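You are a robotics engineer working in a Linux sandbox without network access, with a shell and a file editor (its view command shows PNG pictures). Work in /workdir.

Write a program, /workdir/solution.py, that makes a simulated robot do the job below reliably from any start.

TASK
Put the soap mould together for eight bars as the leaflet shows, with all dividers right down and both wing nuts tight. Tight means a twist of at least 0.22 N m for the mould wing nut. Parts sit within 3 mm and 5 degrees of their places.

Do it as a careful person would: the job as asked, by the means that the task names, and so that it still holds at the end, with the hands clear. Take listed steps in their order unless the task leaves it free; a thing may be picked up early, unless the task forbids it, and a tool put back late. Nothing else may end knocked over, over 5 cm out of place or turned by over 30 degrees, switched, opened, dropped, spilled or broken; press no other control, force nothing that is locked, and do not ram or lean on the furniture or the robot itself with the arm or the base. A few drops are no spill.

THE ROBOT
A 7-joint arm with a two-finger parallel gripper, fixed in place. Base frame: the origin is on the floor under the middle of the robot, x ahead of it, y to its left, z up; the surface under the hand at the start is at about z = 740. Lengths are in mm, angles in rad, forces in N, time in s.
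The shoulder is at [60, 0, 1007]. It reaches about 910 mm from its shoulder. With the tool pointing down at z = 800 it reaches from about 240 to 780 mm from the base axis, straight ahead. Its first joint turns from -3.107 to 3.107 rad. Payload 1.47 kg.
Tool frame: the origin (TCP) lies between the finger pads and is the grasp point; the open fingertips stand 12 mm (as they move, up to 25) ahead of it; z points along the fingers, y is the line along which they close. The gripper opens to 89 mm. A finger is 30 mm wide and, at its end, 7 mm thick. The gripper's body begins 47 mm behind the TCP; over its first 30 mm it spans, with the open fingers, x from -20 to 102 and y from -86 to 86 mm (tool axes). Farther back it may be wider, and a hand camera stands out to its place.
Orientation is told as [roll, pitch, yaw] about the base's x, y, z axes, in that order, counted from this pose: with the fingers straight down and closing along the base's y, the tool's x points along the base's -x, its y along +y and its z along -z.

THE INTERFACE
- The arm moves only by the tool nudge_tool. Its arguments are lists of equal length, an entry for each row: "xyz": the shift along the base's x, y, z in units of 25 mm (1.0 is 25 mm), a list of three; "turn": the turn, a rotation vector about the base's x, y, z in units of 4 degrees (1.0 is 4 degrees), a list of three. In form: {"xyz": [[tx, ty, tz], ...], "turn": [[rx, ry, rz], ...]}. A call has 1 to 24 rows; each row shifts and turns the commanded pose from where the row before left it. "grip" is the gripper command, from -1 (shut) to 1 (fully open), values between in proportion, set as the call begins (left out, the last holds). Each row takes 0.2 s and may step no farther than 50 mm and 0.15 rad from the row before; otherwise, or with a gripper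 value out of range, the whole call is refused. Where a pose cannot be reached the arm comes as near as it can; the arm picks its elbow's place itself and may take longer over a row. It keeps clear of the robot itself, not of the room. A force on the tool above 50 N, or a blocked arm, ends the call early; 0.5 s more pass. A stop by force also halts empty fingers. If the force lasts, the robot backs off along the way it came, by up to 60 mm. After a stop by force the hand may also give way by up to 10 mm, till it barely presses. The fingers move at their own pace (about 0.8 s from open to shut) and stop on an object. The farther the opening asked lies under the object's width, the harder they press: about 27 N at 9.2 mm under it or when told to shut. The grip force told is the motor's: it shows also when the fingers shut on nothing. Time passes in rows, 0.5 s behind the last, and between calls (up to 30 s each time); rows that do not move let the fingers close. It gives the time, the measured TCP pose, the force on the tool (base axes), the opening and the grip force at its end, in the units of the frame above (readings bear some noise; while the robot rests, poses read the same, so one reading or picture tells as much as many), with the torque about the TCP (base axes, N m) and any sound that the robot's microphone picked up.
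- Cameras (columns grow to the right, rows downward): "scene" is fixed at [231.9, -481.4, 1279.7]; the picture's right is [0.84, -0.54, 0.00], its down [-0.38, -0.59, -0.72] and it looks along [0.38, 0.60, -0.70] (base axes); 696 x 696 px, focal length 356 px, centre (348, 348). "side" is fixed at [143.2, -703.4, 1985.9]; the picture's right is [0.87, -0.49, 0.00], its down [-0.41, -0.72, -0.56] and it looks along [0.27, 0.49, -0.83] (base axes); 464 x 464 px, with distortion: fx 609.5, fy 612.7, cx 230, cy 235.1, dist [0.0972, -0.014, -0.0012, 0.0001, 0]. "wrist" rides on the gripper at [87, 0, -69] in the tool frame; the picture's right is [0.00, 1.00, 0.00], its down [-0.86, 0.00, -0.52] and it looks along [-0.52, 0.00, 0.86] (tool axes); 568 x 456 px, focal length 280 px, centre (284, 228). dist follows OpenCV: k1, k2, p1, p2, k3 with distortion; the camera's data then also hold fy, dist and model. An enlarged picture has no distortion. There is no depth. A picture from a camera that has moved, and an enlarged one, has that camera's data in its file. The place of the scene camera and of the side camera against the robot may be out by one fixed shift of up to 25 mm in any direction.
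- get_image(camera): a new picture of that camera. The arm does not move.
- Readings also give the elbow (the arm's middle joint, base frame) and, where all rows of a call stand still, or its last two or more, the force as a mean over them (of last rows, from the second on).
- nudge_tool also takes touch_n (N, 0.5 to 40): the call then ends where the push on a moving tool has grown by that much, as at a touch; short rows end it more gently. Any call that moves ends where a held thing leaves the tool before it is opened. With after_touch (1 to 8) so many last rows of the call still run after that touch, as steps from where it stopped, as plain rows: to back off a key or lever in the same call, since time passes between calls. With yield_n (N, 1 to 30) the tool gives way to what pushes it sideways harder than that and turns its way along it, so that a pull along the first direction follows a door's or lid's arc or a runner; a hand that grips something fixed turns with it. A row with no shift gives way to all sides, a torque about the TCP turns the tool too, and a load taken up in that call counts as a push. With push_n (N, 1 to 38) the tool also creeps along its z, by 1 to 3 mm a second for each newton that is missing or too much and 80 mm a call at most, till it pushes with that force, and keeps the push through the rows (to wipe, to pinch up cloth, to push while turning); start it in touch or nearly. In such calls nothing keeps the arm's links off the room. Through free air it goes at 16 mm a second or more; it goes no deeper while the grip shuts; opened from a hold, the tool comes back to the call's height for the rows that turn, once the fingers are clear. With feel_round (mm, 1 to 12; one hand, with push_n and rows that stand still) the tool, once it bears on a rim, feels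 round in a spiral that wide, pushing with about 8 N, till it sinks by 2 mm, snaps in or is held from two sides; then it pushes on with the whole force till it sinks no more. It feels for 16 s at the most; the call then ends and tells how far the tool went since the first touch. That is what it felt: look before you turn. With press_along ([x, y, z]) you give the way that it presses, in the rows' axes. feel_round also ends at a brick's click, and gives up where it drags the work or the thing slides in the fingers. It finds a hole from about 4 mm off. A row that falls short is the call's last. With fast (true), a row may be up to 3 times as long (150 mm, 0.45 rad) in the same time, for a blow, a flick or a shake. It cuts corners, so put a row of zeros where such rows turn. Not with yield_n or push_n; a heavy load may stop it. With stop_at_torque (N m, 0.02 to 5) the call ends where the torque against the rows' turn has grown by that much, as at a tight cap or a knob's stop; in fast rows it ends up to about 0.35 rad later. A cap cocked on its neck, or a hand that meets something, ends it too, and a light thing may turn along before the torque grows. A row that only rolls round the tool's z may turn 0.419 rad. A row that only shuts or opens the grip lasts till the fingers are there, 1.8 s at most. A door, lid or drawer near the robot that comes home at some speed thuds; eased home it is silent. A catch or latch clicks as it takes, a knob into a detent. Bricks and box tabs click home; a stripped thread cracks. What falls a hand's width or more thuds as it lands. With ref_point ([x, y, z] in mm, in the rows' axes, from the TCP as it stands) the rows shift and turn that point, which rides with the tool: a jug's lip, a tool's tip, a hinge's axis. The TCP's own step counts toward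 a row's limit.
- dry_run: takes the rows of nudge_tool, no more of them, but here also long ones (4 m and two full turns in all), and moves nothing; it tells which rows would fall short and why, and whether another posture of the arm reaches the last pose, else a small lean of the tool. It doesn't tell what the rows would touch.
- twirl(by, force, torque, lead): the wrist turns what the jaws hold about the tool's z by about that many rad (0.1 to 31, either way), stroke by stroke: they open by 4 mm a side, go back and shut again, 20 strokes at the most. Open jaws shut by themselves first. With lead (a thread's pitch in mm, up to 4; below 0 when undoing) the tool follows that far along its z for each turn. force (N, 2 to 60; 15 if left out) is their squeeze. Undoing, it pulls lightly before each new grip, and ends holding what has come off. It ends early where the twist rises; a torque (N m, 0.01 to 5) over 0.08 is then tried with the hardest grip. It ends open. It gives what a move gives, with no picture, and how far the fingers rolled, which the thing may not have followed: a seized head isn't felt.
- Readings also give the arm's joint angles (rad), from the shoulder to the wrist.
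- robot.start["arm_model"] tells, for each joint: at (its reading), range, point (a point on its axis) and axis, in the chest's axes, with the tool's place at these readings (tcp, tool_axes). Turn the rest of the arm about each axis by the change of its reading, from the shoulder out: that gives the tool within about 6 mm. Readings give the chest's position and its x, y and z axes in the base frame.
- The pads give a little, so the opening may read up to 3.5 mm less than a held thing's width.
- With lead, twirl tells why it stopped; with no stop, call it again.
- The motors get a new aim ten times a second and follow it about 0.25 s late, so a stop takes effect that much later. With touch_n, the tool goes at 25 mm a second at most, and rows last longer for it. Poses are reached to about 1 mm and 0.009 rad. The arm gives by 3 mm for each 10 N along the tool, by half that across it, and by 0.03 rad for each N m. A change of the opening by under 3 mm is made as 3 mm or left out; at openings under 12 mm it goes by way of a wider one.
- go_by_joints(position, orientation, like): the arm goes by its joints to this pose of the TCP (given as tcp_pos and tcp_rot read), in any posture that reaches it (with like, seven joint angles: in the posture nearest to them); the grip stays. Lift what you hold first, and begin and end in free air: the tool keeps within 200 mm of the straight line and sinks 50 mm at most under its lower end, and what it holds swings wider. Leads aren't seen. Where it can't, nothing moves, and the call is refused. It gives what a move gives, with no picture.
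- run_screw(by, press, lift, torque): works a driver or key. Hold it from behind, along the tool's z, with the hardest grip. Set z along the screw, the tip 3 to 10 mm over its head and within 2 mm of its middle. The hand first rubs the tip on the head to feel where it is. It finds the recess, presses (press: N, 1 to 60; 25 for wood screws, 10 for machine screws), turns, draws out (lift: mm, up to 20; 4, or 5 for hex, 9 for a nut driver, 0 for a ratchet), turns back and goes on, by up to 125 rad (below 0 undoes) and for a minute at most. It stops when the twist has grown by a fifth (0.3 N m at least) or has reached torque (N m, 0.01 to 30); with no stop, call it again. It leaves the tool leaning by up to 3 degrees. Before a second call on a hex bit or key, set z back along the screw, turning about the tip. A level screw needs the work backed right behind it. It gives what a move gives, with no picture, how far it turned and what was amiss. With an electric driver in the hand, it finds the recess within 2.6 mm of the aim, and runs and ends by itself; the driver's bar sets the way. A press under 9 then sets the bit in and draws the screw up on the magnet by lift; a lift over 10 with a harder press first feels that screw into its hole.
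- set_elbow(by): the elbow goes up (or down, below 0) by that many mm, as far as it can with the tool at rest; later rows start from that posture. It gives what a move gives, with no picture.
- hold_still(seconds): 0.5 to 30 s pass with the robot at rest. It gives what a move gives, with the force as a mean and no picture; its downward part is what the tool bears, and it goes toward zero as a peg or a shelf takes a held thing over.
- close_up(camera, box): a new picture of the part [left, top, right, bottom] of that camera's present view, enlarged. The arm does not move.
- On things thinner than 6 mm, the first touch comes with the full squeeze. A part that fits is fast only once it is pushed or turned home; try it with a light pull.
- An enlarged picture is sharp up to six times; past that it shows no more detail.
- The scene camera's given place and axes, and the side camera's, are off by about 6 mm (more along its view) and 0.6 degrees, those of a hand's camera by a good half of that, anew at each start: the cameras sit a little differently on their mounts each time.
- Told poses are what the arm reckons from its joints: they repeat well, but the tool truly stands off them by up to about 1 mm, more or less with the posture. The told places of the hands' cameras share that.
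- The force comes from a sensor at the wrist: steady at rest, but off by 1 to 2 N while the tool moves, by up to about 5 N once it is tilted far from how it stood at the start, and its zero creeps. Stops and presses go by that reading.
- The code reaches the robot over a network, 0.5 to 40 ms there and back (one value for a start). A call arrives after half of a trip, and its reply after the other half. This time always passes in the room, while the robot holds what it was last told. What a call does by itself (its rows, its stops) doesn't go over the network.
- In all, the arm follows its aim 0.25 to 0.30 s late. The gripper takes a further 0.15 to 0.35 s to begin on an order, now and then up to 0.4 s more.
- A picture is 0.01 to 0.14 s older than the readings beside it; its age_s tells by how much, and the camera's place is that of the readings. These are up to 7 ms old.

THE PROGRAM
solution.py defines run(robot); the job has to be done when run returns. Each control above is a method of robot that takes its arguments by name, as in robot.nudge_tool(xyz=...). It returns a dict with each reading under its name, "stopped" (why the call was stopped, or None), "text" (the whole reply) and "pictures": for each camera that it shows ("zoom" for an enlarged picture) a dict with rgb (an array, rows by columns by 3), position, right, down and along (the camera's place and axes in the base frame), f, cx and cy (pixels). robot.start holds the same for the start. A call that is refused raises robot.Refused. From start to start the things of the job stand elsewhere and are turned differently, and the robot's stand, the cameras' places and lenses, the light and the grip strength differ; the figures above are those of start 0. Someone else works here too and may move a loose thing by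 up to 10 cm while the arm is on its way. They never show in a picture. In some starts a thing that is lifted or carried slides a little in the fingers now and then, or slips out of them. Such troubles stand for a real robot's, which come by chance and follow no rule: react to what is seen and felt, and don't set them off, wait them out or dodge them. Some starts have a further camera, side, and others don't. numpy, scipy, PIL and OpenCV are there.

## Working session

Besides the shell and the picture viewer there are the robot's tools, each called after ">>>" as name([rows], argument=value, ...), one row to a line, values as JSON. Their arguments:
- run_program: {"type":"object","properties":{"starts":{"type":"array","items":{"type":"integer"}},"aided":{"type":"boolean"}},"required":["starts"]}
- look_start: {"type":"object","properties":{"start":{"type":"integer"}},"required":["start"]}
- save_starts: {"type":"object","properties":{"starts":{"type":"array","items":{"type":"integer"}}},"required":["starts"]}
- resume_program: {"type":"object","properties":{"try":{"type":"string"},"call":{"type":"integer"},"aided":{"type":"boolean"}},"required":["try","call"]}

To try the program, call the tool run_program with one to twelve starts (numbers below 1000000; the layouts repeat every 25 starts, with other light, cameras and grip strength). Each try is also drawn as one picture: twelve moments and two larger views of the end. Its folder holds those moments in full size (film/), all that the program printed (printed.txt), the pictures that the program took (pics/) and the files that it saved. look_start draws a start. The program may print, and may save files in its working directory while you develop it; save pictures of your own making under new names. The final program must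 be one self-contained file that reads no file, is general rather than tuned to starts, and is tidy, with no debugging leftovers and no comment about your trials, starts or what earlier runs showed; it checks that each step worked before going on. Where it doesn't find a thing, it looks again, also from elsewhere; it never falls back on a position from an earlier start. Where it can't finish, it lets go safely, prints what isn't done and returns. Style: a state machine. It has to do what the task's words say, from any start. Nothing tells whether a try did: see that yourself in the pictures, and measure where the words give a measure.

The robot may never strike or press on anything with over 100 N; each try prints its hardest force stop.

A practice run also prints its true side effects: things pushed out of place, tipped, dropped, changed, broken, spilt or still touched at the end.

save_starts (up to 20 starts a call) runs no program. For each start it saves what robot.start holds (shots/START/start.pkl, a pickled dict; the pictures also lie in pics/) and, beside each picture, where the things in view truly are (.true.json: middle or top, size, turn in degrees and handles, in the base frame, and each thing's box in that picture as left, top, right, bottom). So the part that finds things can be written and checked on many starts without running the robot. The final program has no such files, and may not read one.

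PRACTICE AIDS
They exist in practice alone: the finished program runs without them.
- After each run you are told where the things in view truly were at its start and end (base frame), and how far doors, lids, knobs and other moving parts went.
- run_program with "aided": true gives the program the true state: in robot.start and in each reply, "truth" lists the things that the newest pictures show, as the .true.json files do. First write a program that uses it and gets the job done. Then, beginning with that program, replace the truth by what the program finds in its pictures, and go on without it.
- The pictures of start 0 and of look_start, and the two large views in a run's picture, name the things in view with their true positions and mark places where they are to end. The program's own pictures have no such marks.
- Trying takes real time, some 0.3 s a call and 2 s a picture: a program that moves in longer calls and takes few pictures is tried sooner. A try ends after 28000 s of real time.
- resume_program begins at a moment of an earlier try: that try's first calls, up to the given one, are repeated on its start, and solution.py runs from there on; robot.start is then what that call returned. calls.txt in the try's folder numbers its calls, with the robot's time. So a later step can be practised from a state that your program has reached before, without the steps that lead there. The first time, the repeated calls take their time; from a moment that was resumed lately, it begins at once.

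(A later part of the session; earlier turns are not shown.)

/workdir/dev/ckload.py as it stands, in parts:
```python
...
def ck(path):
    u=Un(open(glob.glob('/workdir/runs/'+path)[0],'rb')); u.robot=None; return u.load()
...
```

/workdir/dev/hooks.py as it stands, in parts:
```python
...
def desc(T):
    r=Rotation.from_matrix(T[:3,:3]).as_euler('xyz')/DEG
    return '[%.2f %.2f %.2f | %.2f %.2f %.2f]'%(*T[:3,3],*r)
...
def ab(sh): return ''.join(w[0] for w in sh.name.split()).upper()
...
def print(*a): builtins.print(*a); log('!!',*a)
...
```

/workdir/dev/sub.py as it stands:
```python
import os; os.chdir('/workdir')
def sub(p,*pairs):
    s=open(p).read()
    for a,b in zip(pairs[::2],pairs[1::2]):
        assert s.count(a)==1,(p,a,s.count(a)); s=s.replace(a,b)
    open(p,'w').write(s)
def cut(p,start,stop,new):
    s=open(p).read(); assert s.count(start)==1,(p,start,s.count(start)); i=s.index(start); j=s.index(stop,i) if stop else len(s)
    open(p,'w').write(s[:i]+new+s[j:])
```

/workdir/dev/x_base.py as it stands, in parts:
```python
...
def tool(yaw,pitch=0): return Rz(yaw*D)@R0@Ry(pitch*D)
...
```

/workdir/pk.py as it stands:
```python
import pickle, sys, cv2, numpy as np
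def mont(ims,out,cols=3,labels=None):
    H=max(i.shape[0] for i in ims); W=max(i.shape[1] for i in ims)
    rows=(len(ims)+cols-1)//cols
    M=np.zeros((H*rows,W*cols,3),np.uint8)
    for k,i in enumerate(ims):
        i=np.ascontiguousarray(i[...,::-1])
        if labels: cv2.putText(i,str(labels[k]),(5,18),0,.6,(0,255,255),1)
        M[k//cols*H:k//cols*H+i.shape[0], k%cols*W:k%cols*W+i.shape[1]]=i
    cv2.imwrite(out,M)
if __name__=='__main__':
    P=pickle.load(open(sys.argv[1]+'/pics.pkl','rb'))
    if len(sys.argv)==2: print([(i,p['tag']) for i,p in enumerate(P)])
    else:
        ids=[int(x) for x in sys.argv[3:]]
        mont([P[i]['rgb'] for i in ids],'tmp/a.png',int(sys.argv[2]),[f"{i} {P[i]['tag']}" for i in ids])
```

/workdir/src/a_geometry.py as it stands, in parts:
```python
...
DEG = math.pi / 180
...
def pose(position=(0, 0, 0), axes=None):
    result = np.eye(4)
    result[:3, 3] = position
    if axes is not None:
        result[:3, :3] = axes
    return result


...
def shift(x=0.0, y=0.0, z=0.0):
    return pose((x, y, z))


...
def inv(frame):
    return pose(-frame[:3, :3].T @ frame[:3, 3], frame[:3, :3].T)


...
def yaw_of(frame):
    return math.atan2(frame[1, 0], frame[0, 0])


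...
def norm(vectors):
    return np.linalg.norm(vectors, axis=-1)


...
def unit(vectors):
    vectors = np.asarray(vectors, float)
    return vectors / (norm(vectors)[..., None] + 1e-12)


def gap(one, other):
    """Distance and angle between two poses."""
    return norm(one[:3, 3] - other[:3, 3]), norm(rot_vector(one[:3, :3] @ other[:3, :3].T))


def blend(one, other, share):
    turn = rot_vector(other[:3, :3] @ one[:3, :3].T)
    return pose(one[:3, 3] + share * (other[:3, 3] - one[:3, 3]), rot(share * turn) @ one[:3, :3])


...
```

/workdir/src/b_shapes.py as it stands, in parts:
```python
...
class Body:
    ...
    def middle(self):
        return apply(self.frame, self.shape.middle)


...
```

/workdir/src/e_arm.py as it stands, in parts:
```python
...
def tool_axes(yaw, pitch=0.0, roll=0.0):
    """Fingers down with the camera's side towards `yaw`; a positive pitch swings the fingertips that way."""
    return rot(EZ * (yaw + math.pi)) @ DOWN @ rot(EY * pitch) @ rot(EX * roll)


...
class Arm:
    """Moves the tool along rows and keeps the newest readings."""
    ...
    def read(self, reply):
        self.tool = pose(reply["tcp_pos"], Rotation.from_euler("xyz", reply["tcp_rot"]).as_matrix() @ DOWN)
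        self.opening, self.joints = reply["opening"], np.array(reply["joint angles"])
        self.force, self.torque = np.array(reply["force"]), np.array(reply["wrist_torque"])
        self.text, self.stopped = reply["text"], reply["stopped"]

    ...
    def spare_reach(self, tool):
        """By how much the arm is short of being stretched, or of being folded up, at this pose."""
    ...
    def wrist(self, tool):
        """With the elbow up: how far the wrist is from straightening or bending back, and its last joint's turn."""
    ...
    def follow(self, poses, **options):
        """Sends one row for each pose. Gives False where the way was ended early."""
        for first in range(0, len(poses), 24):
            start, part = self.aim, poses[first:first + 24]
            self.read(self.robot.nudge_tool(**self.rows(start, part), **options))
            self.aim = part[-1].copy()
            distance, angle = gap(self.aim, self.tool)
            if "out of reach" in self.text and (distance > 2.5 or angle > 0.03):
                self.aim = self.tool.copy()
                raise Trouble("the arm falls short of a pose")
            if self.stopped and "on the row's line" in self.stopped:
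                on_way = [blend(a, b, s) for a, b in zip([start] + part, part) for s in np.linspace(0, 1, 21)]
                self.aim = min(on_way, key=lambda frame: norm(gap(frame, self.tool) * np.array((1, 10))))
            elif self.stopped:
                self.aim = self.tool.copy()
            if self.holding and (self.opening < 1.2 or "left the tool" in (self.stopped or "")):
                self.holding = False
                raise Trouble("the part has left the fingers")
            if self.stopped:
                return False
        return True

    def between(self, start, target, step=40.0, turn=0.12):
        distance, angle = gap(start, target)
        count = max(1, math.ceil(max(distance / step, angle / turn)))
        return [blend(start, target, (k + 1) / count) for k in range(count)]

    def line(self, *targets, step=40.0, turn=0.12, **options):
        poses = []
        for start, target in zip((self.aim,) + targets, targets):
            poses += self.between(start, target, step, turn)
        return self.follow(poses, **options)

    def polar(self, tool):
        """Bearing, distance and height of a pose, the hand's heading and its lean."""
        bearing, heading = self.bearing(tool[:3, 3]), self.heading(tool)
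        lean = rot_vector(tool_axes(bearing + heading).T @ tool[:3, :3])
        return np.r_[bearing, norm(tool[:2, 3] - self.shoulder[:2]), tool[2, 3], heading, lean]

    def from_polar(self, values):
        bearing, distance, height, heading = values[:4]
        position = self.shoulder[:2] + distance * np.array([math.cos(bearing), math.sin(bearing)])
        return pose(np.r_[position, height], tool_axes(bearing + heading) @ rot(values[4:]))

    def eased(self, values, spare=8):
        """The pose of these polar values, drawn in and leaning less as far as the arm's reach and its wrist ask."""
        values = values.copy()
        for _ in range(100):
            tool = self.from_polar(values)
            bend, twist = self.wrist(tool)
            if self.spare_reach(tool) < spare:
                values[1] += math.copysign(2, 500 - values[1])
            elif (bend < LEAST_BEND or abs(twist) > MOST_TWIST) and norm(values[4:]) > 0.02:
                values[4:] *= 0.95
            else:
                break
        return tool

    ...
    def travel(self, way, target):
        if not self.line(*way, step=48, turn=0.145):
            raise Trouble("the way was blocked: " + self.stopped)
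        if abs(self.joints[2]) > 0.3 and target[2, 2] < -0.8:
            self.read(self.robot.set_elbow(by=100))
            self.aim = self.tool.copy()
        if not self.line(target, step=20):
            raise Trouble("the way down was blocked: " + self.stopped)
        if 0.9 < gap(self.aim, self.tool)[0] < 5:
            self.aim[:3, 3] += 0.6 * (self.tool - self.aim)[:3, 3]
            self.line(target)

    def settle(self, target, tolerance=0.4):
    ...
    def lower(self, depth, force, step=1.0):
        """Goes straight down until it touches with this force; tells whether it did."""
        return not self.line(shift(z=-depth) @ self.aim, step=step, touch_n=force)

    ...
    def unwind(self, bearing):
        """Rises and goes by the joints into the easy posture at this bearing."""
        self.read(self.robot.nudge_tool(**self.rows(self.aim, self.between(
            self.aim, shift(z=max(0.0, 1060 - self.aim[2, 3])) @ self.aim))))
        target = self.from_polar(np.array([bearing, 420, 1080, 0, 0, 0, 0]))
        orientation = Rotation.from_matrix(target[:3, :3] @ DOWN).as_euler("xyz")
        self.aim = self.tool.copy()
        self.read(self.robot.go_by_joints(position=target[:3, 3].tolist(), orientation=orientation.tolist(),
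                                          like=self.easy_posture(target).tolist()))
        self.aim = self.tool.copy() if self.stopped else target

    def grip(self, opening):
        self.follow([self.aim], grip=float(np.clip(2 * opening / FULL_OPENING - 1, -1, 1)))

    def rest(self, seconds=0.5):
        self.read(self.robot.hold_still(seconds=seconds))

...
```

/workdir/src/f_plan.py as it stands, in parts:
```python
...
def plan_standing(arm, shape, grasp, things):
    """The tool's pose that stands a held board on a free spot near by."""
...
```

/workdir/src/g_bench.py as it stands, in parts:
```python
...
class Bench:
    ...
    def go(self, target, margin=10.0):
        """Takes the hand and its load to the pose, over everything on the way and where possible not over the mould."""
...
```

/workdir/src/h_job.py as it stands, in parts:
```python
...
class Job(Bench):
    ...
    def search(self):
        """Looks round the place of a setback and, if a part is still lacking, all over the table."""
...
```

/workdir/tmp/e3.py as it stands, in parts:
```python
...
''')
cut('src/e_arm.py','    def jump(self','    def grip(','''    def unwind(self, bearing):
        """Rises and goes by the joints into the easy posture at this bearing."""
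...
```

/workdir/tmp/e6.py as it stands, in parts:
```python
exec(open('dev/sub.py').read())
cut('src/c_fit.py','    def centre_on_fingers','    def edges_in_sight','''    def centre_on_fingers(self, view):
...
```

```bash
cd /workdir && cat > /tmp/u.py <<'E'
exec(open('/workdir/dev/ckload.py').read())
j=ck('031_start33/ck_304_recover.pkl'); a=j.arm
j0=ck('031_start33/ck_301_recover.pkl')
part,grasp=j0.plan.part,j0.plan.grasp
j0.arm.aim=shift(z=60)@j0.arm.aim
t=plan_standing(j0.arm,part.shape,grasp,j0.things); print(desc(t), desc(grasp.holding))
def travel(self,way,target):
    for w in way: print(desc(w),a.spare_reach(w))
Arm.travel=travel
part.pose=inv(grasp.holding)
j0.go(shift(z=84)@t,84)
E
python3 /tmp/u.py; W=200 ./lg runs/031_start31 | grep -B8 -A3 "falls short"
```

```text
[700.45 74.44 786.49 | 180.00 0.00 -0.00] [35.00 0.00 -3.51 | 180.00 0.00 -0.00]
[515.08 205.94 1054.24 | 179.94 -3.04 12.68] 146.10493057821117
[538.25 181.71 1054.24 | 179.95 -2.43 10.15] 133.61742673231106
[560.12 155.40 1054.24 | 179.96 -1.82 7.61] 121.00544471828277
[580.53 127.06 1054.24 | 179.98 -1.22 5.07] 108.27810279933192
[599.29 96.79 1054.24 | 179.99 -0.61 2.54] 95.44401415019377
[616.27 64.67 1054.24 | 180.00 0.00 -0.00] 82.51133021601049
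[644.33 67.93 1054.24 | 180.00 0.00 -0.00] 58.184873743141
[672.39 71.18 1054.24 | 180.00 0.00 -0.00] 33.522979190500564
[700.45 74.44 1054.24 | 180.00 0.00 -0.00] 8.564405812922473
 best v[57] CD 124/124 e42 [673.56 -58.79 741.93 | 89.96 0.11 -61.32] d[-0.08 -0.07 0.11 -0.04 -0.01 -0.11]
== take #386
 #387 n2 p 701.2 -58.0 801.4 F -0.2 -0.4 -0.5 M 0.07 -0.03 -0.01 o64.0 e -0.3 -0.4 -0.4
 #388 n10 touch=5 p 697.3 -50.4 764.9 F -0.3 -0.4 -0.3 M 0.07 -0.04 0.00 o64.0 e -0.4 0.3 -0.2
 #389 n1 grip=-1.0 p 698.1 -50.7 765.6 F -0.4 -0.1 2.3 M 0.04 0.05 0.01 o50.0 e 0.4 -0.0 0.5
 #390 n5 touch=15 p 697.4 -50.8 790.1 F -0.6 -0.4 -0.9 M 0.08 -0.05 -0.02 o50.0 e -0.3 -0.1 -0.0
== put_down #390
 #391 n24 p 509.5 220.9 885.9 F 0.3 2.6 -2.7 M -0.32 0.33 0.26 o50.0 out of reach, approached as far as the arm can: row 24 (row 24: the arm is stretched; short by 14.0 mm and 0.105 rad)
!! Setback: the arm falls short of a pose
== recover #391
 #392 h secon=0.5 p 509.8 220.9 886.0 F 0.3 2.8 -2.7 M -0.34 0.32 0.28 o50.0 
 #393 n16 touch=8 p 506.8 219.7 907.5 F 0.3 2.7 -2.6 M -0.34 0.33 0.27 o50.0 out of reach, approached as far as the arm can: row 7 (row 7: the arm is stretched; short by 5.0 mm and 0.0 rad)
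!! Setback: the arm falls short of a pose
== break_out #393
 #394 n4 p 505.1 219.3 916.6 F -0.1 3.0 -2.3 M -0.36 0.26 0.31 o50.0 out of reach, approached as far as the arm can: row 1 (row 1: the arm is stretched; short by 29.0 mm and 0.0 rad)
 #395 g p 437.1 184.6 1080.7 F -0.1 0.4 -1.0 M -0.06 0.00 0.01 o50.0 
```

```bash
cd /workdir && ls runs; cat > /tmp/u.py <<'E'
exec(open('/workdir/dev/ckload.py').read())
import glob
for r in sorted(glob.glob('runs/031*')+glob.glob('runs/028*')):
    out=[]
    for f in sorted(glob.glob(r+'/ck_*'),key=lambda f:int(f.split('_')[-2] if f.split('_')[-2].isdigit() else f.split('_')[-3])):
        try: j=ck(f[5:])
        except Exception as e: continue
        a=j.arm; out.append('%.1f'%(gap(a.aim,a.tool)[1]/DEG))
    print(r[5:],' '.join(out[:60]))
E
python3 /tmp/u.py; grep -h "on the row's line" runs/031_start33/printed.txt | head -3; grep -rh -m1 "row's line" runs/*/*.txt 2>/dev/null | head -3 | cut -c1-400; grep -n "row's line" -r dev/*.py notes* 2>/dev/null | head
```

```text
018_start0
018_start4
019_start0
020_start4
021_start0
021_start1
021_start10
021_start11
021_start2
021_start3
021_start5
021_start6
021_start7
021_start8
021_start9
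022_start0
022_start1
022_start10
022_start11
022_start3
022_start6
022_start7
022_start8
023_start8
024_start8
025_start0
026_start0
027_start0
028_start0
028_start1
028_start11
028_start27
028_start29
028_start3
028_start30
028_start34
028_start7
028_start8
029_start1
030_start1
030_start10
030_start25
030_start6
030_start8
030_start9
031_start2
031_start26
031_start31
031_start33
031_start34
031_start35
028_start0 0.1 0.1 0.3 0.3 0.4 0.8 0.0 0.1 0.3 0.4 0.5 0.3 0.2 0.2 0.2 0.3 0.5 0.4 0.3 0.3 0.1 0.2 0.4 0.3 0.3 0.3 0.0 0.1 0.4 0.4 0.5 0.5 0.4 0.1 0.3 0.3 0.4 0.3 0.3 0.3 0.3 0.3 0.2 0.3 0.3 0.1 0.1 0.1 0.1 0.1 0.1 0.1 0.2 0.2 0.2 0.3 0.3 0.2 0.3 0.3
028_start1 0.2 0.5 0.0 0.1 0.1 0.2 0.3 0.3 0.2 0.2 0.4 0.4 0.4 0.4 0.2 0.2 0.3 0.3 0.3 0.3 0.2 0.2 0.4 0.4 0.6 0.6 0.2 0.2 0.2 0.2 0.2 0.2 0.4 0.4 0.4 0.4 0.5 0.5 0.2 0.2 0.5 0.5 0.3 0.3 0.2 0.2 0.1 0.1 0.2
028_start11 0.4 0.3 0.2 0.0 0.2 0.2 0.1 0.3 0.3 0.3 0.4 0.2 0.2 0.3 0.2 0.3 0.2 0.4 0.1 0.1 0.3 0.1 0.3 0.2 0.3 0.3 0.2 0.4 0.4 0.2 0.2 0.2 0.1 0.5 0.5 0.4 0.1 0.7
028_start27 0.2 0.5 0.2 0.2 0.4 0.3 0.5 0.3 0.5 0.3 0.2 0.3 0.4 0.5 0.3 0.3 0.4 0.3 0.3 0.1 0.5 0.5 0.1 0.1 0.2 0.1 0.4 0.4 0.3 0.3 0.2 0.1 0.2
028_start29 0.4 0.3 0.3 0.5 0.5 0.4 0.3 0.4 0.4 0.3 0.3 0.5 0.3 0.4 0.3 0.5 0.2 0.2 0.1 0.2 0.2 0.2 0.3 0.3 0.3 0.0 0.2 0.2 0.3 0.3 0.2 0.2 0.4
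028_start3 0.1 0.1 0.3 0.1 0.3 0.3 0.3 0.3 0.1 0.1 0.3 0.1 0.2 0.5 0.7 0.4 0.4 0.3 0.3 0.3 0.4 0.4 0.3 0.3 0.4 0.1 0.4 0.4 0.2 0.2 0.4 0.4 0.3 0.3 0.2
028_start30 0.5 0.2 0.3 0.2 0.2 0.5 0.2 0.3 0.2 0.3 0.2 0.1 0.4 0.4 0.4 0.1 0.0 0.1 0.0 0.4 0.4 0.2 0.1 0.2 0.1 0.3 0.3 0.3 0.3 0.2 0.2 0.3 0.3 0.2 0.2 0.1 0.2 0.2 0.6
028_start34 0.3 0.3 0.4 0.2 0.1 0.3 0.2 0.2 0.2 0.5 0.2 0.4 0.5 0.3 0.3 0.1 0.2 0.2 0.3 0.2 0.3 0.3 0.2 0.2 0.3 0.5 0.3 0.3 0.2 0.2 0.3
028_start7 0.2 0.3 0.1 0.4 0.1 0.3 0.4 0.5 0.2 0.4 0.3 0.2 0.3 0.3 0.3 0.2 1.6 0.3 0.1 0.4 0.1 0.1 0.5 0.5 0.5 0.5 0.3 0.3 0.3 0.3 0.1 0.1 0.3
028_start8 0.3 0.2 0.3 0.2 0.4 0.3 0.2 0.3 0.3 0.2 0.8 0.9 1.1 0.8 0.8 1.0 0.7 0.9 1.0 0.8 0.8
031_start2 0.2 0.3 0.1 0.4 0.1 0.3 0.6 0.6 0.6 0.3 0.1 0.1 0.2 0.2 0.3 0.2 0.2 0.5 0.2 0.6 0.2 0.2 0.4 0.2 0.2 0.3 0.3 0.3 0.1 0.1 0.3 0.3 0.1 0.1 0.3 0.1 0.5 0.5 0.0 0.2 0.2 0.2 0.3 0.3 0.1 0.1 0.4 0.4 0.2 0.2 0.3 0.2 0.4
031_start26 0.2 0.3 0.3 0.3 0.3 0.3 0.2 0.2 0.2 0.2 0.2 0.3 0.4 0.5 0.1 0.2 0.4 0.1 0.2 0.2 0.3 0.0 0.0 0.0 0.0 0.3 0.0 0.1 0.0 0.0 0.0 0.2 0.0 0.1 0.0 0.3
031_start31 0.5 0.5 0.3 0.4 0.4 0.4 0.3 0.1 0.2 0.6 0.2 0.6 0.6 0.3 0.4 0.2 0.0 0.1 0.2 0.0 0.3 0.5 0.0 0.2 0.2 0.1 0.3 0.2 0.2 0.2 0.3 0.3 0.3 0.5 0.3 0.3 0.2 0.3 0.1 0.1 0.3 0.3 0.3 0.0 0.1 0.2 0.3 0.4 0.4 0.2 0.2 0.3 0.3 0.3 0.1 0.5 0.5 0.5 0.5 0.5
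031_start33 0.0 0.3 0.3 0.2 0.2 0.2 0.3 0.2 0.2 0.2 0.2 0.1 0.3 0.5 0.3 3.0 0.0 0.5 0.9 0.9 0.4 0.6 0.4 0.6 0.4 0.4 0.2 0.2 0.3 0.3 0.3 0.2 0.2 0.3 0.4 0.4 0.4 0.2 0.1 0.3 0.1 0.1 0.4 0.1 0.3 0.4 0.1 0.4 0.3 0.1 0.3 0.3 0.1 0.2 0.1 0.1
031_start34 0.3 0.1 0.2 0.1 0.1 0.2 0.6 0.3 0.3 0.2 0.1 0.2 0.3 0.3 0.3 0.3 0.4 0.1 0.2 0.3 0.1 0.3 0.4 0.0 0.2 0.5 0.4 0.4 0.4 0.6 0.2 0.3 0.3 0.3 0.2 0.2
031_start35 0.4 0.5 0.4 0.5 0.2 0.3 0.5 0.4 0.3 0.3 0.3 0.3 0.2 0.2 0.1 0.1
stopped in row 15: the force on the tool changed by as much as was asked; the commanded pose now lies on the row's line, as far along as the tool got
```

```bash
cd /workdir && cat mk && cat > dev/x17.py <<'E'
def run(robot):
    arm=Arm(robot); arm.grip(0); arm.unwind(0.0)
    def yaw(): return yaw_of(arm.tool)/DEG
    def raw(rows,**k):
        r=robot.nudge_tool(xyz=[[0,0,dz/25] for dz,_ in rows],turn=[[0,0,t/4] for _,t in rows],**k); arm.read(r)
        builtins.print('   z %.2f yaw %.2f F %.1f'%(arm.tool[2,3],yaw(),arm.force[2]),(r['stopped'] or '')[:200]); return r
    spot=np.array([400.,-60,0])
    for dz,t,n,tn in ((-1,2,12,3),(-.3,1,24,3),(-2,3,8,6),(-.3,1,24,8)):
        arm.aim=arm.tool.copy()
        arm.line(pose((330,0,900),tool_axes(0)),step=20); arm.line(pose((330,0,790),tool_axes(0)),step=20,touch_n=8)
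        arm.lower(40,3,1.5); z=arm.tool[2,3]; arm.aim=arm.tool.copy(); arm.line(shift(z=4)@arm.aim); arm.rest()
        builtins.print('contact',z,'start z %.2f yaw %.2f'%(arm.tool[2,3],yaw()),dz,t)
        raw([(dz,t)]*n,touch_n=tn); raw([(0,0)]*2); raw([(5,0),(0,0),(0,0)])
    # stop while already pressing
    for k in range(3):
        raw([(-7,0),(0,0)]); raw([(-.3,1)]*10,touch_n=1.5); raw([(0,0)]*2); raw([(8,0),(0,0),(0,0)])
    raw([(-4,0),(0,0)]); raw([(-.5,0)]*10,touch_n=4); raw([(-.1,1)]*20,stop_at_torque=.02,touch_n=5); raw([(0,0)]*2); raw([(8,0),(0,0),(0,0)])
E
./mk dev/x17.py; python3 - <<'E'
exec(open('/workdir/dev/ckload.py').read())
j=ck('028_start0/ck_37_choose.pkl') if glob.glob('runs/028_start0/ck_37_choose.pkl') else ck(sorted(glob.glob('runs/028_start0/ck_3*_choose.pkl'))[0][5:])
print([(ab(t.shape),t.middle[:2].round()) for t in j.things])
E
```

```text
#!/bin/sh
cd /workdir; cat src/[a-y]_*.py dev/hooks.py "$@" > solution.py; python3 -m py_compile solution.py
[('T', array([0., 0.])), ('L', array([866., -13.])), ('R', array([534., 382.])), ('R', array([ 534., -225.])), ('B', array([529.,  79.])), ('LS', array([542., 145.])), ('LS', array([517.,  14.])), ('SE', array([636.,  60.])), ('SE', array([423.,  99.])), ('LD', array([529.,  80.])), ('CD', array([580.,  70.])), ('CB', array([742., 291.])), ('CB', array([ 739., -289.])), ('CD', array([ 534., -225.])), ('CD', array([ 534., -269.])), ('WN', array([ 550., -375.])), ('WN', array([ 529., -462.]))]
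```

>>> run_program(starts=[0])

```text
start 0: the program ran to its end; ended at 101 s after 52 calls; force stops 0; side effects: none; picture: runs/032_start0/film.png
truly, at the start (base frame, mm): soap mould base middle [529.0, 79.0, 786.0], turned -11.0 degrees; long mould side middle [409.0, 455.0, 772.0], turned -46.0 degrees; long mould side middle [627.0, 248.0, 768.0], turned 178.0 degrees; short mould end middle [535.0, -137.0, 771.0], turned -180.0 degrees; short mould end middle [535.0, -313.0, 771.0], turned 0.0 degrees; long divider middle [535.0, 382.0, 771.0], turned -90.0 degrees; cross divider middle [535.0, -181.0, 771.0], turned 0.0 degrees; cross divider middle [535.0, -225.0, 771.0], turned 0.0 degrees; cross divider middle [535.0, -269.0, 771.0], turned 0.0 degrees; teal clamp bar middle [742.0, 292.0, 750.0], turned -3.0 degrees; teal clamp bar middle [740.0, -289.0, 750.0], turned 76.0 degrees; mould wing nut middle [533.0, -462.0, 748.0], turned 54.0 degrees; mould wing nut middle [550.0, -377.0, 748.0], turned -15.0 degrees
truly, at the end (base frame, mm): soap mould base middle [529.0, 79.0, 786.0], turned -11.0 degrees; long mould side middle [409.0, 455.0, 772.0], turned -46.0 degrees; long mould side middle [627.0, 248.0, 768.0], turned 178.0 degrees; short mould end middle [535.0, -137.0, 771.0], turned -180.0 degrees; short mould end middle [535.0, -313.0, 771.0], turned 0.0 degrees; long divider middle [535.0, 382.0, 771.0], turned -90.0 degrees; cross divider middle [535.0, -181.0, 771.0], turned 0.0 degrees; cross divider middle [535.0, -225.0, 771.0], turned 0.0 degrees; cross divider middle [535.0, -269.0, 771.0], turned 0.0 degrees; teal clamp bar middle [742.0, 292.0, 750.0], turned -3.0 degrees; teal clamp bar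 middle [740.0, -289.0, 750.0], turned 76.0 degrees; mould wing nut middle [533.0, -462.0, 748.0], turned 54.0 degrees; mould wing nut middle [550.0, -377.0, 748.0], turned -15.0 degrees
contact 764.3 start z 768.20 yaw 0.38 -1 2
   z 764.20 yaw 7.71 F 0.2 stopped in row 6: the force on the tool changed by as much as was asked; the commanded pose now lies on the row's line, as far along as the tool got
   z 764.20 yaw 7.77 F -0.1 
   z 769.20 yaw 7.77 F -0.2 
contact 764.3 start z 767.60 yaw 0.21 -0.3 1
   z 764.50 yaw 13.73 F 0.1 stopped in row 15: the force on the tool changed by as much as was asked; the commanded pose now lies on the row's line, as far along as the tool got
   z 764.50 yaw 14.19 F -0.1 
   z 769.70 yaw 14.19 F -0.1 
contact 764.2 start z 768.10 yaw 0.21 -2 3
   z 764.40 yaw 8.17 F 0.9 stopped in row 4: the force on the tool changed by as much as was asked; the commanded pose now lies on the row's line, as far along as the tool got
   z 764.40 yaw 8.91 F 0.1 
   z 769.10 yaw 8.91 F -0.1 
contact 764.3 start z 768.00 yaw 0.21 -0.3 1
   z 764.30 yaw 21.92 F 2.4 stopped in row 23: the force on the tool changed by as much as was asked; the commanded pose now lies on the row's line, as far along as the tool got
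   z 764.40 yaw 21.92 F 0.4 
   z 769.00 yaw 21.92 F 0.4 
   z 764.20 yaw 21.81 F 4.8 
   z 764.30 yaw 23.70 F 1.3 stopped in row 3: the force on the tool changed by as much as was asked; the commanded pose now lies on the row's line, as far along as the tool got
   z 764.30 yaw 23.70 F 0.4 
   z 772.30 yaw 24.21 F -0.2 
   z 765.50 yaw 24.21 F 0.4 
   z 764.10 yaw 26.79 F 0.2 stopped in row 4: the force on the tool changed by as much as was asked; the commanded pose now lies on the row's line, as far along as the tool got
   z 764.10 yaw 27.31 F 0.4 
   z 772.60 yaw 27.31 F 0.0 
   z 765.20 yaw 27.31 F 0.1 
   z 764.30 yaw 30.29 F -0.2 stopped in row 4: the force on the tool changed by as much as was asked; the commanded pose now lies on the row's line, as far along as the tool got
   z 764.40 yaw 30.80 F 0.1 
   z 772.40 yaw 30.80 F -0.2 
   z 768.10 yaw 30.80 F 0.0 
   z 764.30 yaw 30.80 F 0.5 stopped in row 10: the force on the tool changed by as much as was asked; the commanded pose now lies on the row's line, as far along as the tool got
   z 764.30 yaw 35.79 F 0.5 stopped in row 6: the torque grew by the amount asked; the commanded pose is now the measured one
   z 764.30 yaw 35.79 F 0.1 
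   z 772.10 yaw 35.79 F -0.1
```

```bash
cd /workdir && cat src/a_geometry.py | sed -n 1,100p
```

```text
"""Puts the eight-bar soap mould together, step by step as its leaflet shows.

Lengths are in mm, angles in rad, forces in N. A pose is a 4 x 4 matrix. The frame of a
board-like part has its origin in the middle of its top face, x along it and z up.
"""
import functools
import itertools
import math
from dataclasses import dataclass, replace

import cv2
import numpy as np
from scipy import ndimage, optimize
from scipy.spatial.transform import Rotation

DEG = math.pi / 180
EX, EY, EZ = np.eye(3)


# ---------------------------------------------------------------- poses

def rot(vector):
    return Rotation.from_rotvec(np.asarray(vector, float)).as_matrix()


def rot_vector(matrix):
    return Rotation.from_matrix(matrix).as_rotvec()


def pose(position=(0, 0, 0), axes=None):
    result = np.eye(4)
    result[:3, 3] = position
    if axes is not None:
        result[:3, :3] = axes
    return result


def flat_pose(x, y, z, yaw=0.0):
    return pose((x, y, z), rot(EZ * yaw))


def shift(x=0.0, y=0.0, z=0.0):
    return pose((x, y, z))


def spin(vector):
    return pose(axes=rot(vector))


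def inv(frame):
    return pose(-frame[:3, :3].T @ frame[:3, 3], frame[:3, :3].T)


def apply(frame, points):
    return np.asarray(points, float) @ frame[:3, :3].T + frame[:3, 3]


def yaw_of(frame):
    return math.atan2(frame[1, 0], frame[0, 0])


def wrap(angle, period=2 * math.pi):
    return (angle + period / 2) % period - period / 2


def norm(vectors):
    return np.linalg.norm(vectors, axis=-1)


def dot(one, other):
    return np.sum(one * other, axis=-1)


def unit(vectors):
    vectors = np.asarray(vectors, float)
    return vectors / (norm(vectors)[..., None] + 1e-12)


def gap(one, other):
    """Distance and angle between two poses."""
    return norm(one[:3, 3] - other[:3, 3]), norm(rot_vector(one[:3, :3] @ other[:3, :3].T))


def blend(one, other, share):
    turn = rot_vector(other[:3, :3] @ one[:3, :3].T)
    return pose(one[:3, 3] + share * (other[:3, 3] - one[:3, 3]), rot(share * turn) @ one[:3, :3])


def box(x0, x1, y0, y1, z0, z1):
    return np.sort(np.array([[x0, y0, z0], [x1, y1, z1]], float), axis=0)


def grown(solids, margin):
    return solids + np.array([[-margin], [margin]])


def corners(bounds):
    return np.array(list(itertools.product(*bounds.T)))
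```

```bash
cd /workdir && python3 - <<'E'
exec(open('dev/sub.py').read())
sub('src/a_geometry.py',"import math\n","import math\nimport re\n")
sub('src/e_arm.py',
'''            start, part = self.aim, poses[first:first + 24]
            self.read(self.robot.nudge_tool(**self.rows(start, part), **options))
            self.aim = part[-1].copy()
''','''            way = [self.aim] + poses[first:first + 24]
            rows = self.rows(way[0], way[1:])
            self.read(self.robot.nudge_tool(**rows, **options))
            self.aim = way[-1].copy()
''',
'''                on_way = [blend(a, b, s) for a, b in zip([start] + part, part) for s in np.linspace(0, 1, 21)]
                self.aim = min(on_way, key=lambda frame: norm(gap(frame, self.tool) * np.array((1, 10))))
''','''                row = int(re.search(r"row (\\d+)", self.stopped)[1]) - 1
                along = unit(rows["xyz"][row])
                self.aim = shift(*along * (along @ (self.tool - way[row])[:3, 3])) @ way[row]
''',
'''        if 0.9 < gap(self.aim, self.tool)[0] < 5:
            self.aim[:3, 3] += 0.6 * (self.tool - self.aim)[:3, 3]
            self.line(target)
''','''        distance, angle = gap(target, self.tool)
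        if distance > 0.9 or angle > 0.012:
            self.aim = pose(blend(target, self.tool, 0.6)[:3, 3], (self.tool if angle > 0.012 else target)[:3, :3])
            self.line(target)
''',
'''        for _ in range(100):
            tool = self.from_polar(values)
            bend, twist = self.wrist(tool)
            if self.spare_reach(tool) < spare:
                values[1] += math.copysign(2, 500 - values[1])
''','''        for _ in range(150):
            tool = self.from_polar(values)
            bend, twist = self.wrist(tool)
            if self.spare_reach(tool) < spare:
                values = max((values + step * np.eye(7)[1] for step in (-2, 2)),
                             key=lambda option: self.spare_reach(self.from_polar(option)))
''',
'''        self.read(self.robot.nudge_tool(**self.rows(self.aim, self.between(
            self.aim, shift(z=max(0.0, 1060 - self.aim[2, 3])) @ self.aim))))
''','''        raised = self.eased(self.polar(shift(z=max(0.0, 1060 - self.aim[2, 3])) @ self.aim), 20)
        self.read(self.robot.nudge_tool(**self.rows(self.aim, self.between(self.aim, raised)[:24])))
''')
E
grep -n "def eased" -A18 src/e_arm.py; W=170 ./lgs 031_start34 | grep -E "^== |Setback|DROP" | head -70 | tr '\n' ';'
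```

```text
154:    def eased(self, values, spare=8):
155-        """The pose of these polar values, drawn in and leaning less as far as the arm's reach and its wrist ask."""
156-        values = values.copy()
157-        for _ in range(150):
158-            tool = self.from_polar(values)
159-            bend, twist = self.wrist(tool)
160-            if self.spare_reach(tool) < spare:
161-                values = max((values + step * np.eye(7)[1] for step in (-2, 2)),
162-                             key=lambda option: self.spare_reach(self.from_polar(option)))
163-            elif (bend < LEAST_BEND or abs(twist) > MOST_TWIST) and norm(values[4:]) > 0.02:
164-                values[4:] *= 0.95
165-            else:
166-                break
167-        return tool
168-
169-    def route(self, target, height, distances):
170-        """A way up to the height, round the shoulder within these distances, and out again to over the target."""
171-        first, last = self.polar(self.aim), self.polar(target)
172-        first[2], last[2] = max(first[2], height), max(last[2], height)
DROP CD at [490.78 87.79 864.82 | 0.17 -0.24 94.85] in base [46.02 -0.01 79.26];DROP did not fall;== enter #261;== sink #269;== press_home #274;== choose #285;== approach #285 CD c0.0 seat;== take #289;== carry #293;== touch_off #298;== enter #305;DROP CD at [393.35 83.76 859.24 | 0.00 1.67 94.60] in base [-51.58 2.8 73.38];!! Setback: the part has left the fingers;== recover #313;== search #317;== choose #332;== approach #332 CD c0.0 seat;== take #337;== carry #341;DROP CD at [541.32 -165.38 905.24 | -0.17 0.23 23.30] in base [76.76 -256.24 119.55];!! Setback: the part has left the fingers;== recover #344;== search #348;== choose #361;== approach #361 CD c14.6 [547.48 -340.26 802.48 | 90.00 -59.30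 -89.95];== take #366;== put_down #370;== inspect #380;== choose #389;== approach #389 CD c5.3 seat;== take #396;== carry #400;== touch_off #408;== enter #415;== sink #423;== press_home #436;== choose #447;== approach #447 CB c0.7 seat;!! Setback: a clamp bar is not where it was;== search #452;== choose #471;== approach #471 CB c0.7 seat;== take #477;== carry #481;DROP CB at [596.13 219.36 895.95 | 0.69 0.28 23.12] in base [160.62 123.76 125.48];!! Setback: the part has left the fingers;== recover #484;== search #488;!! Setback: not to be found: clamp bar;== choose #566;== slide #566;!! Setback: a clamp bar has no room round it for the fingers;== inspect #577;!! Setback: a clamp bar is not where it was;== search #586;!! Setback: not to be found: clamp bar;== choose #655;== slide #655;!! Setback: a clamp bar has no room round it for the fingers;== inspect #664;== choose #672;== slide #672;!! Setback: a clamp bar has no room round it for the fingers;== inspect #680;== choose #687;== slide #687;!! Setback: a clamp bar has no room round it for the fingers;== inspect #694;== choose #701;== slide #701;
```

```bash
cd /workdir && W=150 ./lg runs/031_start34 | sed -n '/== search #488/,/== choose #566/p' | grep -v "^ #" | head -70; W=150 ./lg runs/031_start34 | sed -n '/== slide #566/,/== search #586/p'
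```

```text
== search #488
 fit v[71, 72, 73, 74] B 478/509 e179 d[0.11 0.03 -0.04 0.01 -0.03 -0.03]
 fit v[71, 72, 73, 74] B 479/504 e180 d[0.18 0.18 0.13 -0.03 -0.04 0.02]; LS 227/275 e19 d[-0.24 -0.04 0.04 0.01 0 0.03]; LS 414/483 e44 d[0.12 0.18 0
 fit v[71, 72, 73, 74] CB 0/0 e0 d[0. 0 0. 0 0. 0.]
 best v[71, 72, 73, 74] CB 0/0 e0 [323.73 74.94 822.67 | -0.01 0.01 94.33] d[323.73 74.94 822.67 -0.02 0 94.34]
 best v[71, 72, 73, 74] CB 45/418 e0 [568.82 93.49 830.71 | -0.01 0.26 94.19] d[568.82 93.49 830.71 -0.23 0.19 94.2]
 rect CB 0.62 [547.08 276.13 751.80 | 91.15 0.15 -170.90]
 best v[71, 72, 73, 74] CB 196/397 e38 [546.12 278.06 743.12 | 91.81 0.82 -171.08] d[0.67 -8.64 2.24 0.67 -0.2 -0.67]
 best v[71, 72, 73, 74] CB 181/399 e28 [552.07 257.81 764.14 | 91.24 -0.83 8.98] d[-0.44 -1.2 1.52 0.08 -0.57 0.37]
 best v[71, 72, 73, 74] CB 134/364 e0 [518.21 272.55 742.28 | 91.32 -0.07 -171.00] d[-0.23 -9.51 0.82 0.17 0.63 -0.44]
 rect CB 0.73 [546.77 277.31 747.58 | 88.63 0.15 -171.67]
 best v[71, 72, 73, 74] CB 194/397 e36 [545.90 278.62 742.44 | 88.91 0.69 -171.10] d[0.68 -5.17 1.29 0.28 0.59 -0.53]
 best v[71, 72, 73, 74] CB 154/404 e29 [548.75 261.74 775.72 | 105.57 20.89 7.22] d[-1.44 0.32 1.1 -0.2 -0.24 1.82]
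 best v[71, 72, 73, 74] CB 155/405 e39 [550.72 255.81 766.87 | 81.84 14.09 7.62] d[-0.38 0.75 -0.14 0.35 0.66 0.19]
 rect CB 0.69 [548.15 266.47 760.09 | 0.23 -1.15 8.59]
 best v[71, 72, 73, 74] CB 322/442 e37 [548.69 267.49 754.48 | -0.62 -0.93 8.95] d[0.58 0.9 -5.62 -0.85 0.22 0.36]
 best v[71, 72, 73, 74] CB 220/475 e0 [583.34 272.99 755.40 | -1.83 -1.57 8.93] d[-0.3 0.93 -4.58 -0.69 -0.42 -0.27]
 best v[71, 72, 73, 74] CB 249/452 e19 [550.44 269.31 779.57 | -1.05 -0.34 8.94] d[-0.76 0.18 3.36 0.1 -0.57 0.43]
 rect CB 0.75 [547.46 267.08 756.00 | 6.15 1.09 8.80]
 best v[71, 72, 73, 74] CB 357/447 e33 [547.29 267.08 751.70 | 7.80 0.07 8.92] d[-0.08 -0.43 -4.28 1.65 -1. 0.24]
 best v[71, 72, 73, 74] CB 344/682 e32 [547.13 267.79 760.18 | 29.37 0.68 -171.09] d[-0.02 3.77 -3.86 -1.94 0.75 -178.3]
 best v[71, 72, 73, 74] CB 266/450 e13 [550.89 268.52 768.05 | -18.66 -14.06 -172.09] d[-1.01 1.85 -5.55 1.13 0.24 -0.26]
 rect CB 0.21 [531.25 280.42 859.45 | -44.99 88.38 146.29]
 rect CB 0.33 [581.62 155.25 838.58 | -41.27 50.37 -54.88]
 best v[71, 72, 73, 74] CB 26/287 e18 [565.45 157.89 828.03 | -139.29 -50.49 126.39] d[0.81 1.46 -19.42 -1.08 179.57 -0.65]
 best v[71, 72, 73, 74] CB 17/204 e13 [527.86 142.72 845.68 | -138.18 50.72 -101.81] d[-0.6 0.15 -18.56 -179.38 0.44 0.35]
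 best v[71, 72, 73, 74] CB 26/167 e20 [560.35 162.10 818.46 | -139.39 -50.88 129.04] d[0.03 -0.08 -20.37 -1.01 179.81 -0.69]
 fit v[75, 76, 77, 78, 79, 80, 81] B 772/886 e320 d[-0.04 -0.01 0.28 -0.07 0.01 0.03]
 fit v[75, 76, 77, 78, 79, 80, 81] B 776/885 e320 d[-0.07 -0.11 0.1 -0.01 -0.02 -0.02]; LS 480/577 e40 d[0.02 0.16 0.05 -0.05 0 0.04]; LS 540/648 e53 
 fit v[75, 76, 77, 78, 79, 80, 81] CB 246/320 e34 d[0.44 -0.01 -0.07 -0.01 -0.03 0.1]
 best v[75, 76, 77, 78, 79, 80, 81] CB 46/233 e6 [323.03 74.97 828.49 | -0.03 -1.37 95.41] d[323.03 74.97 828.49 1.12 -1.06 95.41]
 best v[75, 76, 77, 78, 79, 80, 81] CB 162/448 e5 [570.33 93.44 812.20 | -0.05 -0.40 94.26] d[570.33 93.44 812.2 0.29 -0.34 94.27]
 rect CB 0.58 [545.15 276.95 751.85 | 90.87 -1.15 -171.44]
 best v[75, 76, 77, 78, 79, 80, 81] CB 181/550 e45 [548.53 258.08 750.34 | -89.10 -0.27 -171.17] d[-0.56 -1.8 -19.14 -179.97 1.38 0.41]
 rect CB 0.73 [550.04 254.34 752.70 | 64.39 1.22 9.29]
 best v[75, 76, 77, 78, 79, 80, 81] CB 293/661 e81 [546.52 274.80 741.66 | -116.23 -0.74 8.93] d[0.07 -0.99 -23.5 179.37 2.53 1.85]
 best v[75, 76, 77, 78, 79, 80, 81] CB 305/481 e99 [547.67 264.72 745.18 | -148.98 -0.08 -171.16] d[-0.32 -2.37 -25.1 -179.31 1.8 -0.15]
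 best v[75, 76, 77, 78, 79, 80, 81] CB 196/552 e6 [566.49 278.16 741.40 | 113.01 0.57 -171.10] d[-0.02 -2.5 3.02 0.13 0.4 -0.72]
 rect CB 0.65 [547.94 267.14 760.00 | 1.15 1.03 8.98]
 best v[75, 76, 77, 78, 79, 80, 81] CB 518/643 e57 [547.50 267.56 752.19 | 0.61 -0.31 8.93] d[-0.23 0.32 -7.83 -0.53 -1.35 -0.03]
 best v[75, 76, 77, 78, 79, 80, 81] CB 330/638 e0 [580.70 272.75 752.47 | -1.09 0.51 -171.13] d[0.09 -0.08 -7.54 0.05 -0.64 0.4]
 best v[75, 76, 77, 78, 79, 80, 81] CB 350/627 e0 [513.48 262.23 751.97 | 0.12 -0.27 9.00] d[0.13 0.17 -8.02 0.52 -0.64 0.01]
 rect CB 0.82 [548.47 267.10 756.14 | -0.08 -1.40 9.36]
 best v[75, 76, 77, 78, 79, 80, 81] CB 517/644 e56 [547.53 267.55 752.05 | 0.46 -0.33 8.89] d[-0.95 0.6 -4.07 0.53 1.08 -0.47]
 best v[75, 76, 77, 78, 79, 80, 81] CB 393/644 e20 [566.44 270.51 752.05 | 0.74 -0.28 8.88] d[2.37 1.11 -4.01 -0.29 0.66 0.26]
 best v[75, 76, 77, 78, 79, 80, 81] CB 385/643 e4 [527.97 264.51 751.88 | 0.23 0.14 -171.05] d[0.04 -1.22 -4.17 -1.86 0.97 0.47]
 rect CB 0.24 [532.09 196.27 858.56 | -126.31 88.59 154.70]
 rect CB 0.47 [564.06 150.08 885.56 | -41.27 50.37 -64.10]
 best v[75, 76, 77, 78, 79, 80, 81] CB 19/126 e14 [563.73 149.00 885.72 | -41.75 50.78 -64.80] d[0.4 -1.07 0.04 0.06 0.61 -0.06]
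 best v[75, 76, 77, 78, 79, 80, 81] CB 13/53 e13 [556.51 161.47 868.54 | 137.77 51.18 -57.60] d[-0.59 0.23 -20.07 179.81 -0.05 0.18]
 best v[75, 76, 77, 78, 79, 80, 81] CB 27/241 e13 [534.63 151.06 877.95 | -138.12 -49.93 101.64] d[-1.16 -0.96 -18.59 0.69 179.81 -0.59]
 fit v[82, 83, 84, 85, 86, 87, 88] B 808/816 e340 d[-0.01 0.11 -0.05 0.06 0.05 -0.03]
 fit v[82, 83, 84, 85, 86, 87, 88] B 818/852 e339 d[0.03 0.08 0.1 0.01 0.01 0.01]; LS 516/633 e40 d[-0.12 -0.08 0.02 0.01 0 -0.01]; LS 537/659 e54 d[0
 fit v[82, 83, 84, 85, 86, 87, 88] CB 130/221 e24 d[-0.56 -0.07 0.06 -0.04 0.27 -0.06]
 best v[82, 83, 84, 85, 86, 87, 88] CB 62/215 e0 [322.45 74.90 821.69 | 0.04 -0.61 94.23] d[322.45 74.9 821.69 0.53 -0.43 94.24]
 best v[82, 83, 84, 85, 86, 87, 88] CB 122/519 e1 [568.01 93.55 821.84 | 0.02 3.33 93.67] d[568.01 93.55 821.84 -2.7 2.57 93.65]
 rect CB 0.57 [545.02 274.56 751.81 | 91.15 -1.15 -170.47]
 best v[82, 83, 84, 85, 86, 87, 88] CB 128/506 e35 [544.87 272.24 750.79 | 90.91 -0.12 -171.04] d[0.51 -1.07 -2.24 -0.25 -0.59 -1.02]
 best v[82, 83, 84, 85, 86, 87, 88] CB 73/502 e0 [516.71 267.78 749.93 | -90.56 -0.03 9.08] d[0.01 -1.95 -2.02 -0.12 0.66 178.84]
 rect CB 0.67 [546.30 277.89 749.34 | 78.97 -1.72 -169.63]
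 best v[82, 83, 84, 85, 86, 87, 88] CB 197/520 e33 [547.12 280.28 742.06 | 79.37 0.90 -170.98] d[-1.45 -7.53 0.77 0.39 -0.83 -2.82]
 best v[82, 83, 84, 85, 86, 87, 88] CB 255/396 e81 [546.84 264.87 745.68 | -151.79 -0.40 -171.28] d[1.4 0.29 4.53 -2.33 -1.95 -179.89]
 best v[82, 83, 84, 85, 86, 87, 88] CB 134/412 e39 [545.63 268.00 747.93 | -137.04 5.79 12.84] d[0.15 -1.67 -25.79 178.71 -0.29 3.35]
 rect CB 0.62 [548.34 265.45 760.02 | 1.15 0.27 -170.44]
 best v[82, 83, 84, 85, 86, 87, 88] CB 424/614 e48 [547.55 267.46 752.12 | -0.88 0.18 -170.99] d[0.48 -2.26 -7.85 -2.03 -0.09 -0.55]
 best v[82, 83, 84, 85, 86, 87, 88] CB 291/608 e0 [516.41 262.60 751.64 | -0.55 0.05 9.12] d[0.05 2.27 -8.37 0.6 -1.1 0.04]
 best v[82, 83, 84, 85, 86, 87, 88] CB 307/621 e0 [583.67 273.34 751.69 | 0.78 0.14 -171.03] d[-0.36 -2.13 -8.28 -0.36 -1.02 -0.77]
 rect CB 0.72 [549.25 267.32 756.00 | 1.34 0.25 9.62]
 best v[82, 83, 84, 85, 86, 87, 88] CB 423/616 e47 [547.56 267.46 752.02 | 1.36 -0.14 9.01] d[-1.62 0.33 -4. 0.02 -0.41 -0.59]
 best v[82, 83, 84, 85, 86, 87, 88] CB 56/140 e32 [548.58 257.48 745.35 | -174.40 -4.55 -165.39] d[-1.08 0.88 -19.83 178.9 0.69 -1.47]
== slide #566
!! Setback: a clamp bar has no room round it for the fingers
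 #567 n1 grip=-1.0 p 374.7 400.7 1063.4 F -1.0 0.1 1.5 M -0.09 -0.09 -0.06 o0.0 e -0.0 -0.2 0.1
 #568 n24 p 706.5 -200.7 835.9 F -0.7 0.8 0.8 M -0.08 -0.08 -0.02 o0.0 
 #569 n3 p 817.9 -231.5 835.6 F -0.1 2.0 0.7 M -0.20 -0.04 -0.06 o0.0 e 0.7 2.6 -0.1
 #570 s by=100 p 816.6 -234.6 835.8 F -0.7 0.7 0.5 M -0.09 -0.08 -0.02 o0.0 
 #571 n2 p 817.6 -232.9 806.9 F -1.0 1.0 0.8 M -0.09 -0.11 -0.02 o0.0 e 0.4 1.2 -0.3
 #572 n1 p 817.0 -234.0 807.0 F -0.7 1.1 0.4 M -0.12 -0.10 -0.03 o0.0 e -0.2 0.1 -0.2
 #573 n22 touch=3 p 817.2 -234.1 788.2 F -0.5 1.2 1.0 M -0.09 -0.07 -0.01 o0.0 TOUCH16: e 0.0 -0.0 -0.0
 #574 n3 p 817.5 -234.5 788.2 F -2.3 1.3 4.8 M -0.15 -0.02 -0.04 o0.0 e 0.3 -0.4 3.0
 #575 n24 touch=12 p 751.4 -206.9 785.2 F -0.8 0.5 0.7 M -0.04 -0.09 0.00 o0.0 
 #576 n13 touch=12 p 716.1 -191.9 784.9 F -0.9 0.6 0.6 M -0.05 -0.12 0.00 o0.0 e 0.5 0.1 -0.3
 #577 n9 p 715.7 -192.0 835.2 F -0.7 0.5 0.7 M -0.03 -0.08 -0.01 o0.0 e 0.1 -0.0 -0.0
== inspect #577
 #578 n1 grip=1.0 p 715.8 -192.0 835.4 F -0.6 0.9 0.6 M -0.10 -0.07 -0.03 o88.4 e 0.2 -0.0 0.2
 #579 n3 p 663.2 -247.9 849.9 F -0.7 0.9 0.6 M -0.09 -0.08 -0.02 o88.4 e -0.2 -0.2 0.1
 #580 s by=100 p 663.9 -248.4 850.1 F -0.7 0.8 0.1 M -0.11 -0.11 -0.01 o88.4 
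 #581 n1 p 663.3 -247.5 849.8 F -0.6 0.7 0.3 M -0.08 -0.09 -0.01 o88.4 e -0.1 0.2 0.0
 #583 n10 p 701.7 -117.3 849.3 F -1.3 1.0 0.5 M -0.12 -0.18 -0.03 o88.4 e 0.2 0.6 -0.5
 #584 s by=100 p 702.2 -117.0 849.6 F -1.1 0.5 0.5 M -0.04 -0.14 0.00 o88.4 
 #585 n1 p 700.8 -118.5 849.8 F -0.8 0.9 0.6 M -0.10 -0.09 -0.03 o88.4 e -0.7 -0.6 0.0
 fit v[89, 90] CB 0/275 e0 d[0. -0.12 -0.04 0 0.01 -0.03]
!! Setback: a clamp bar is not where it was
== search #586
```

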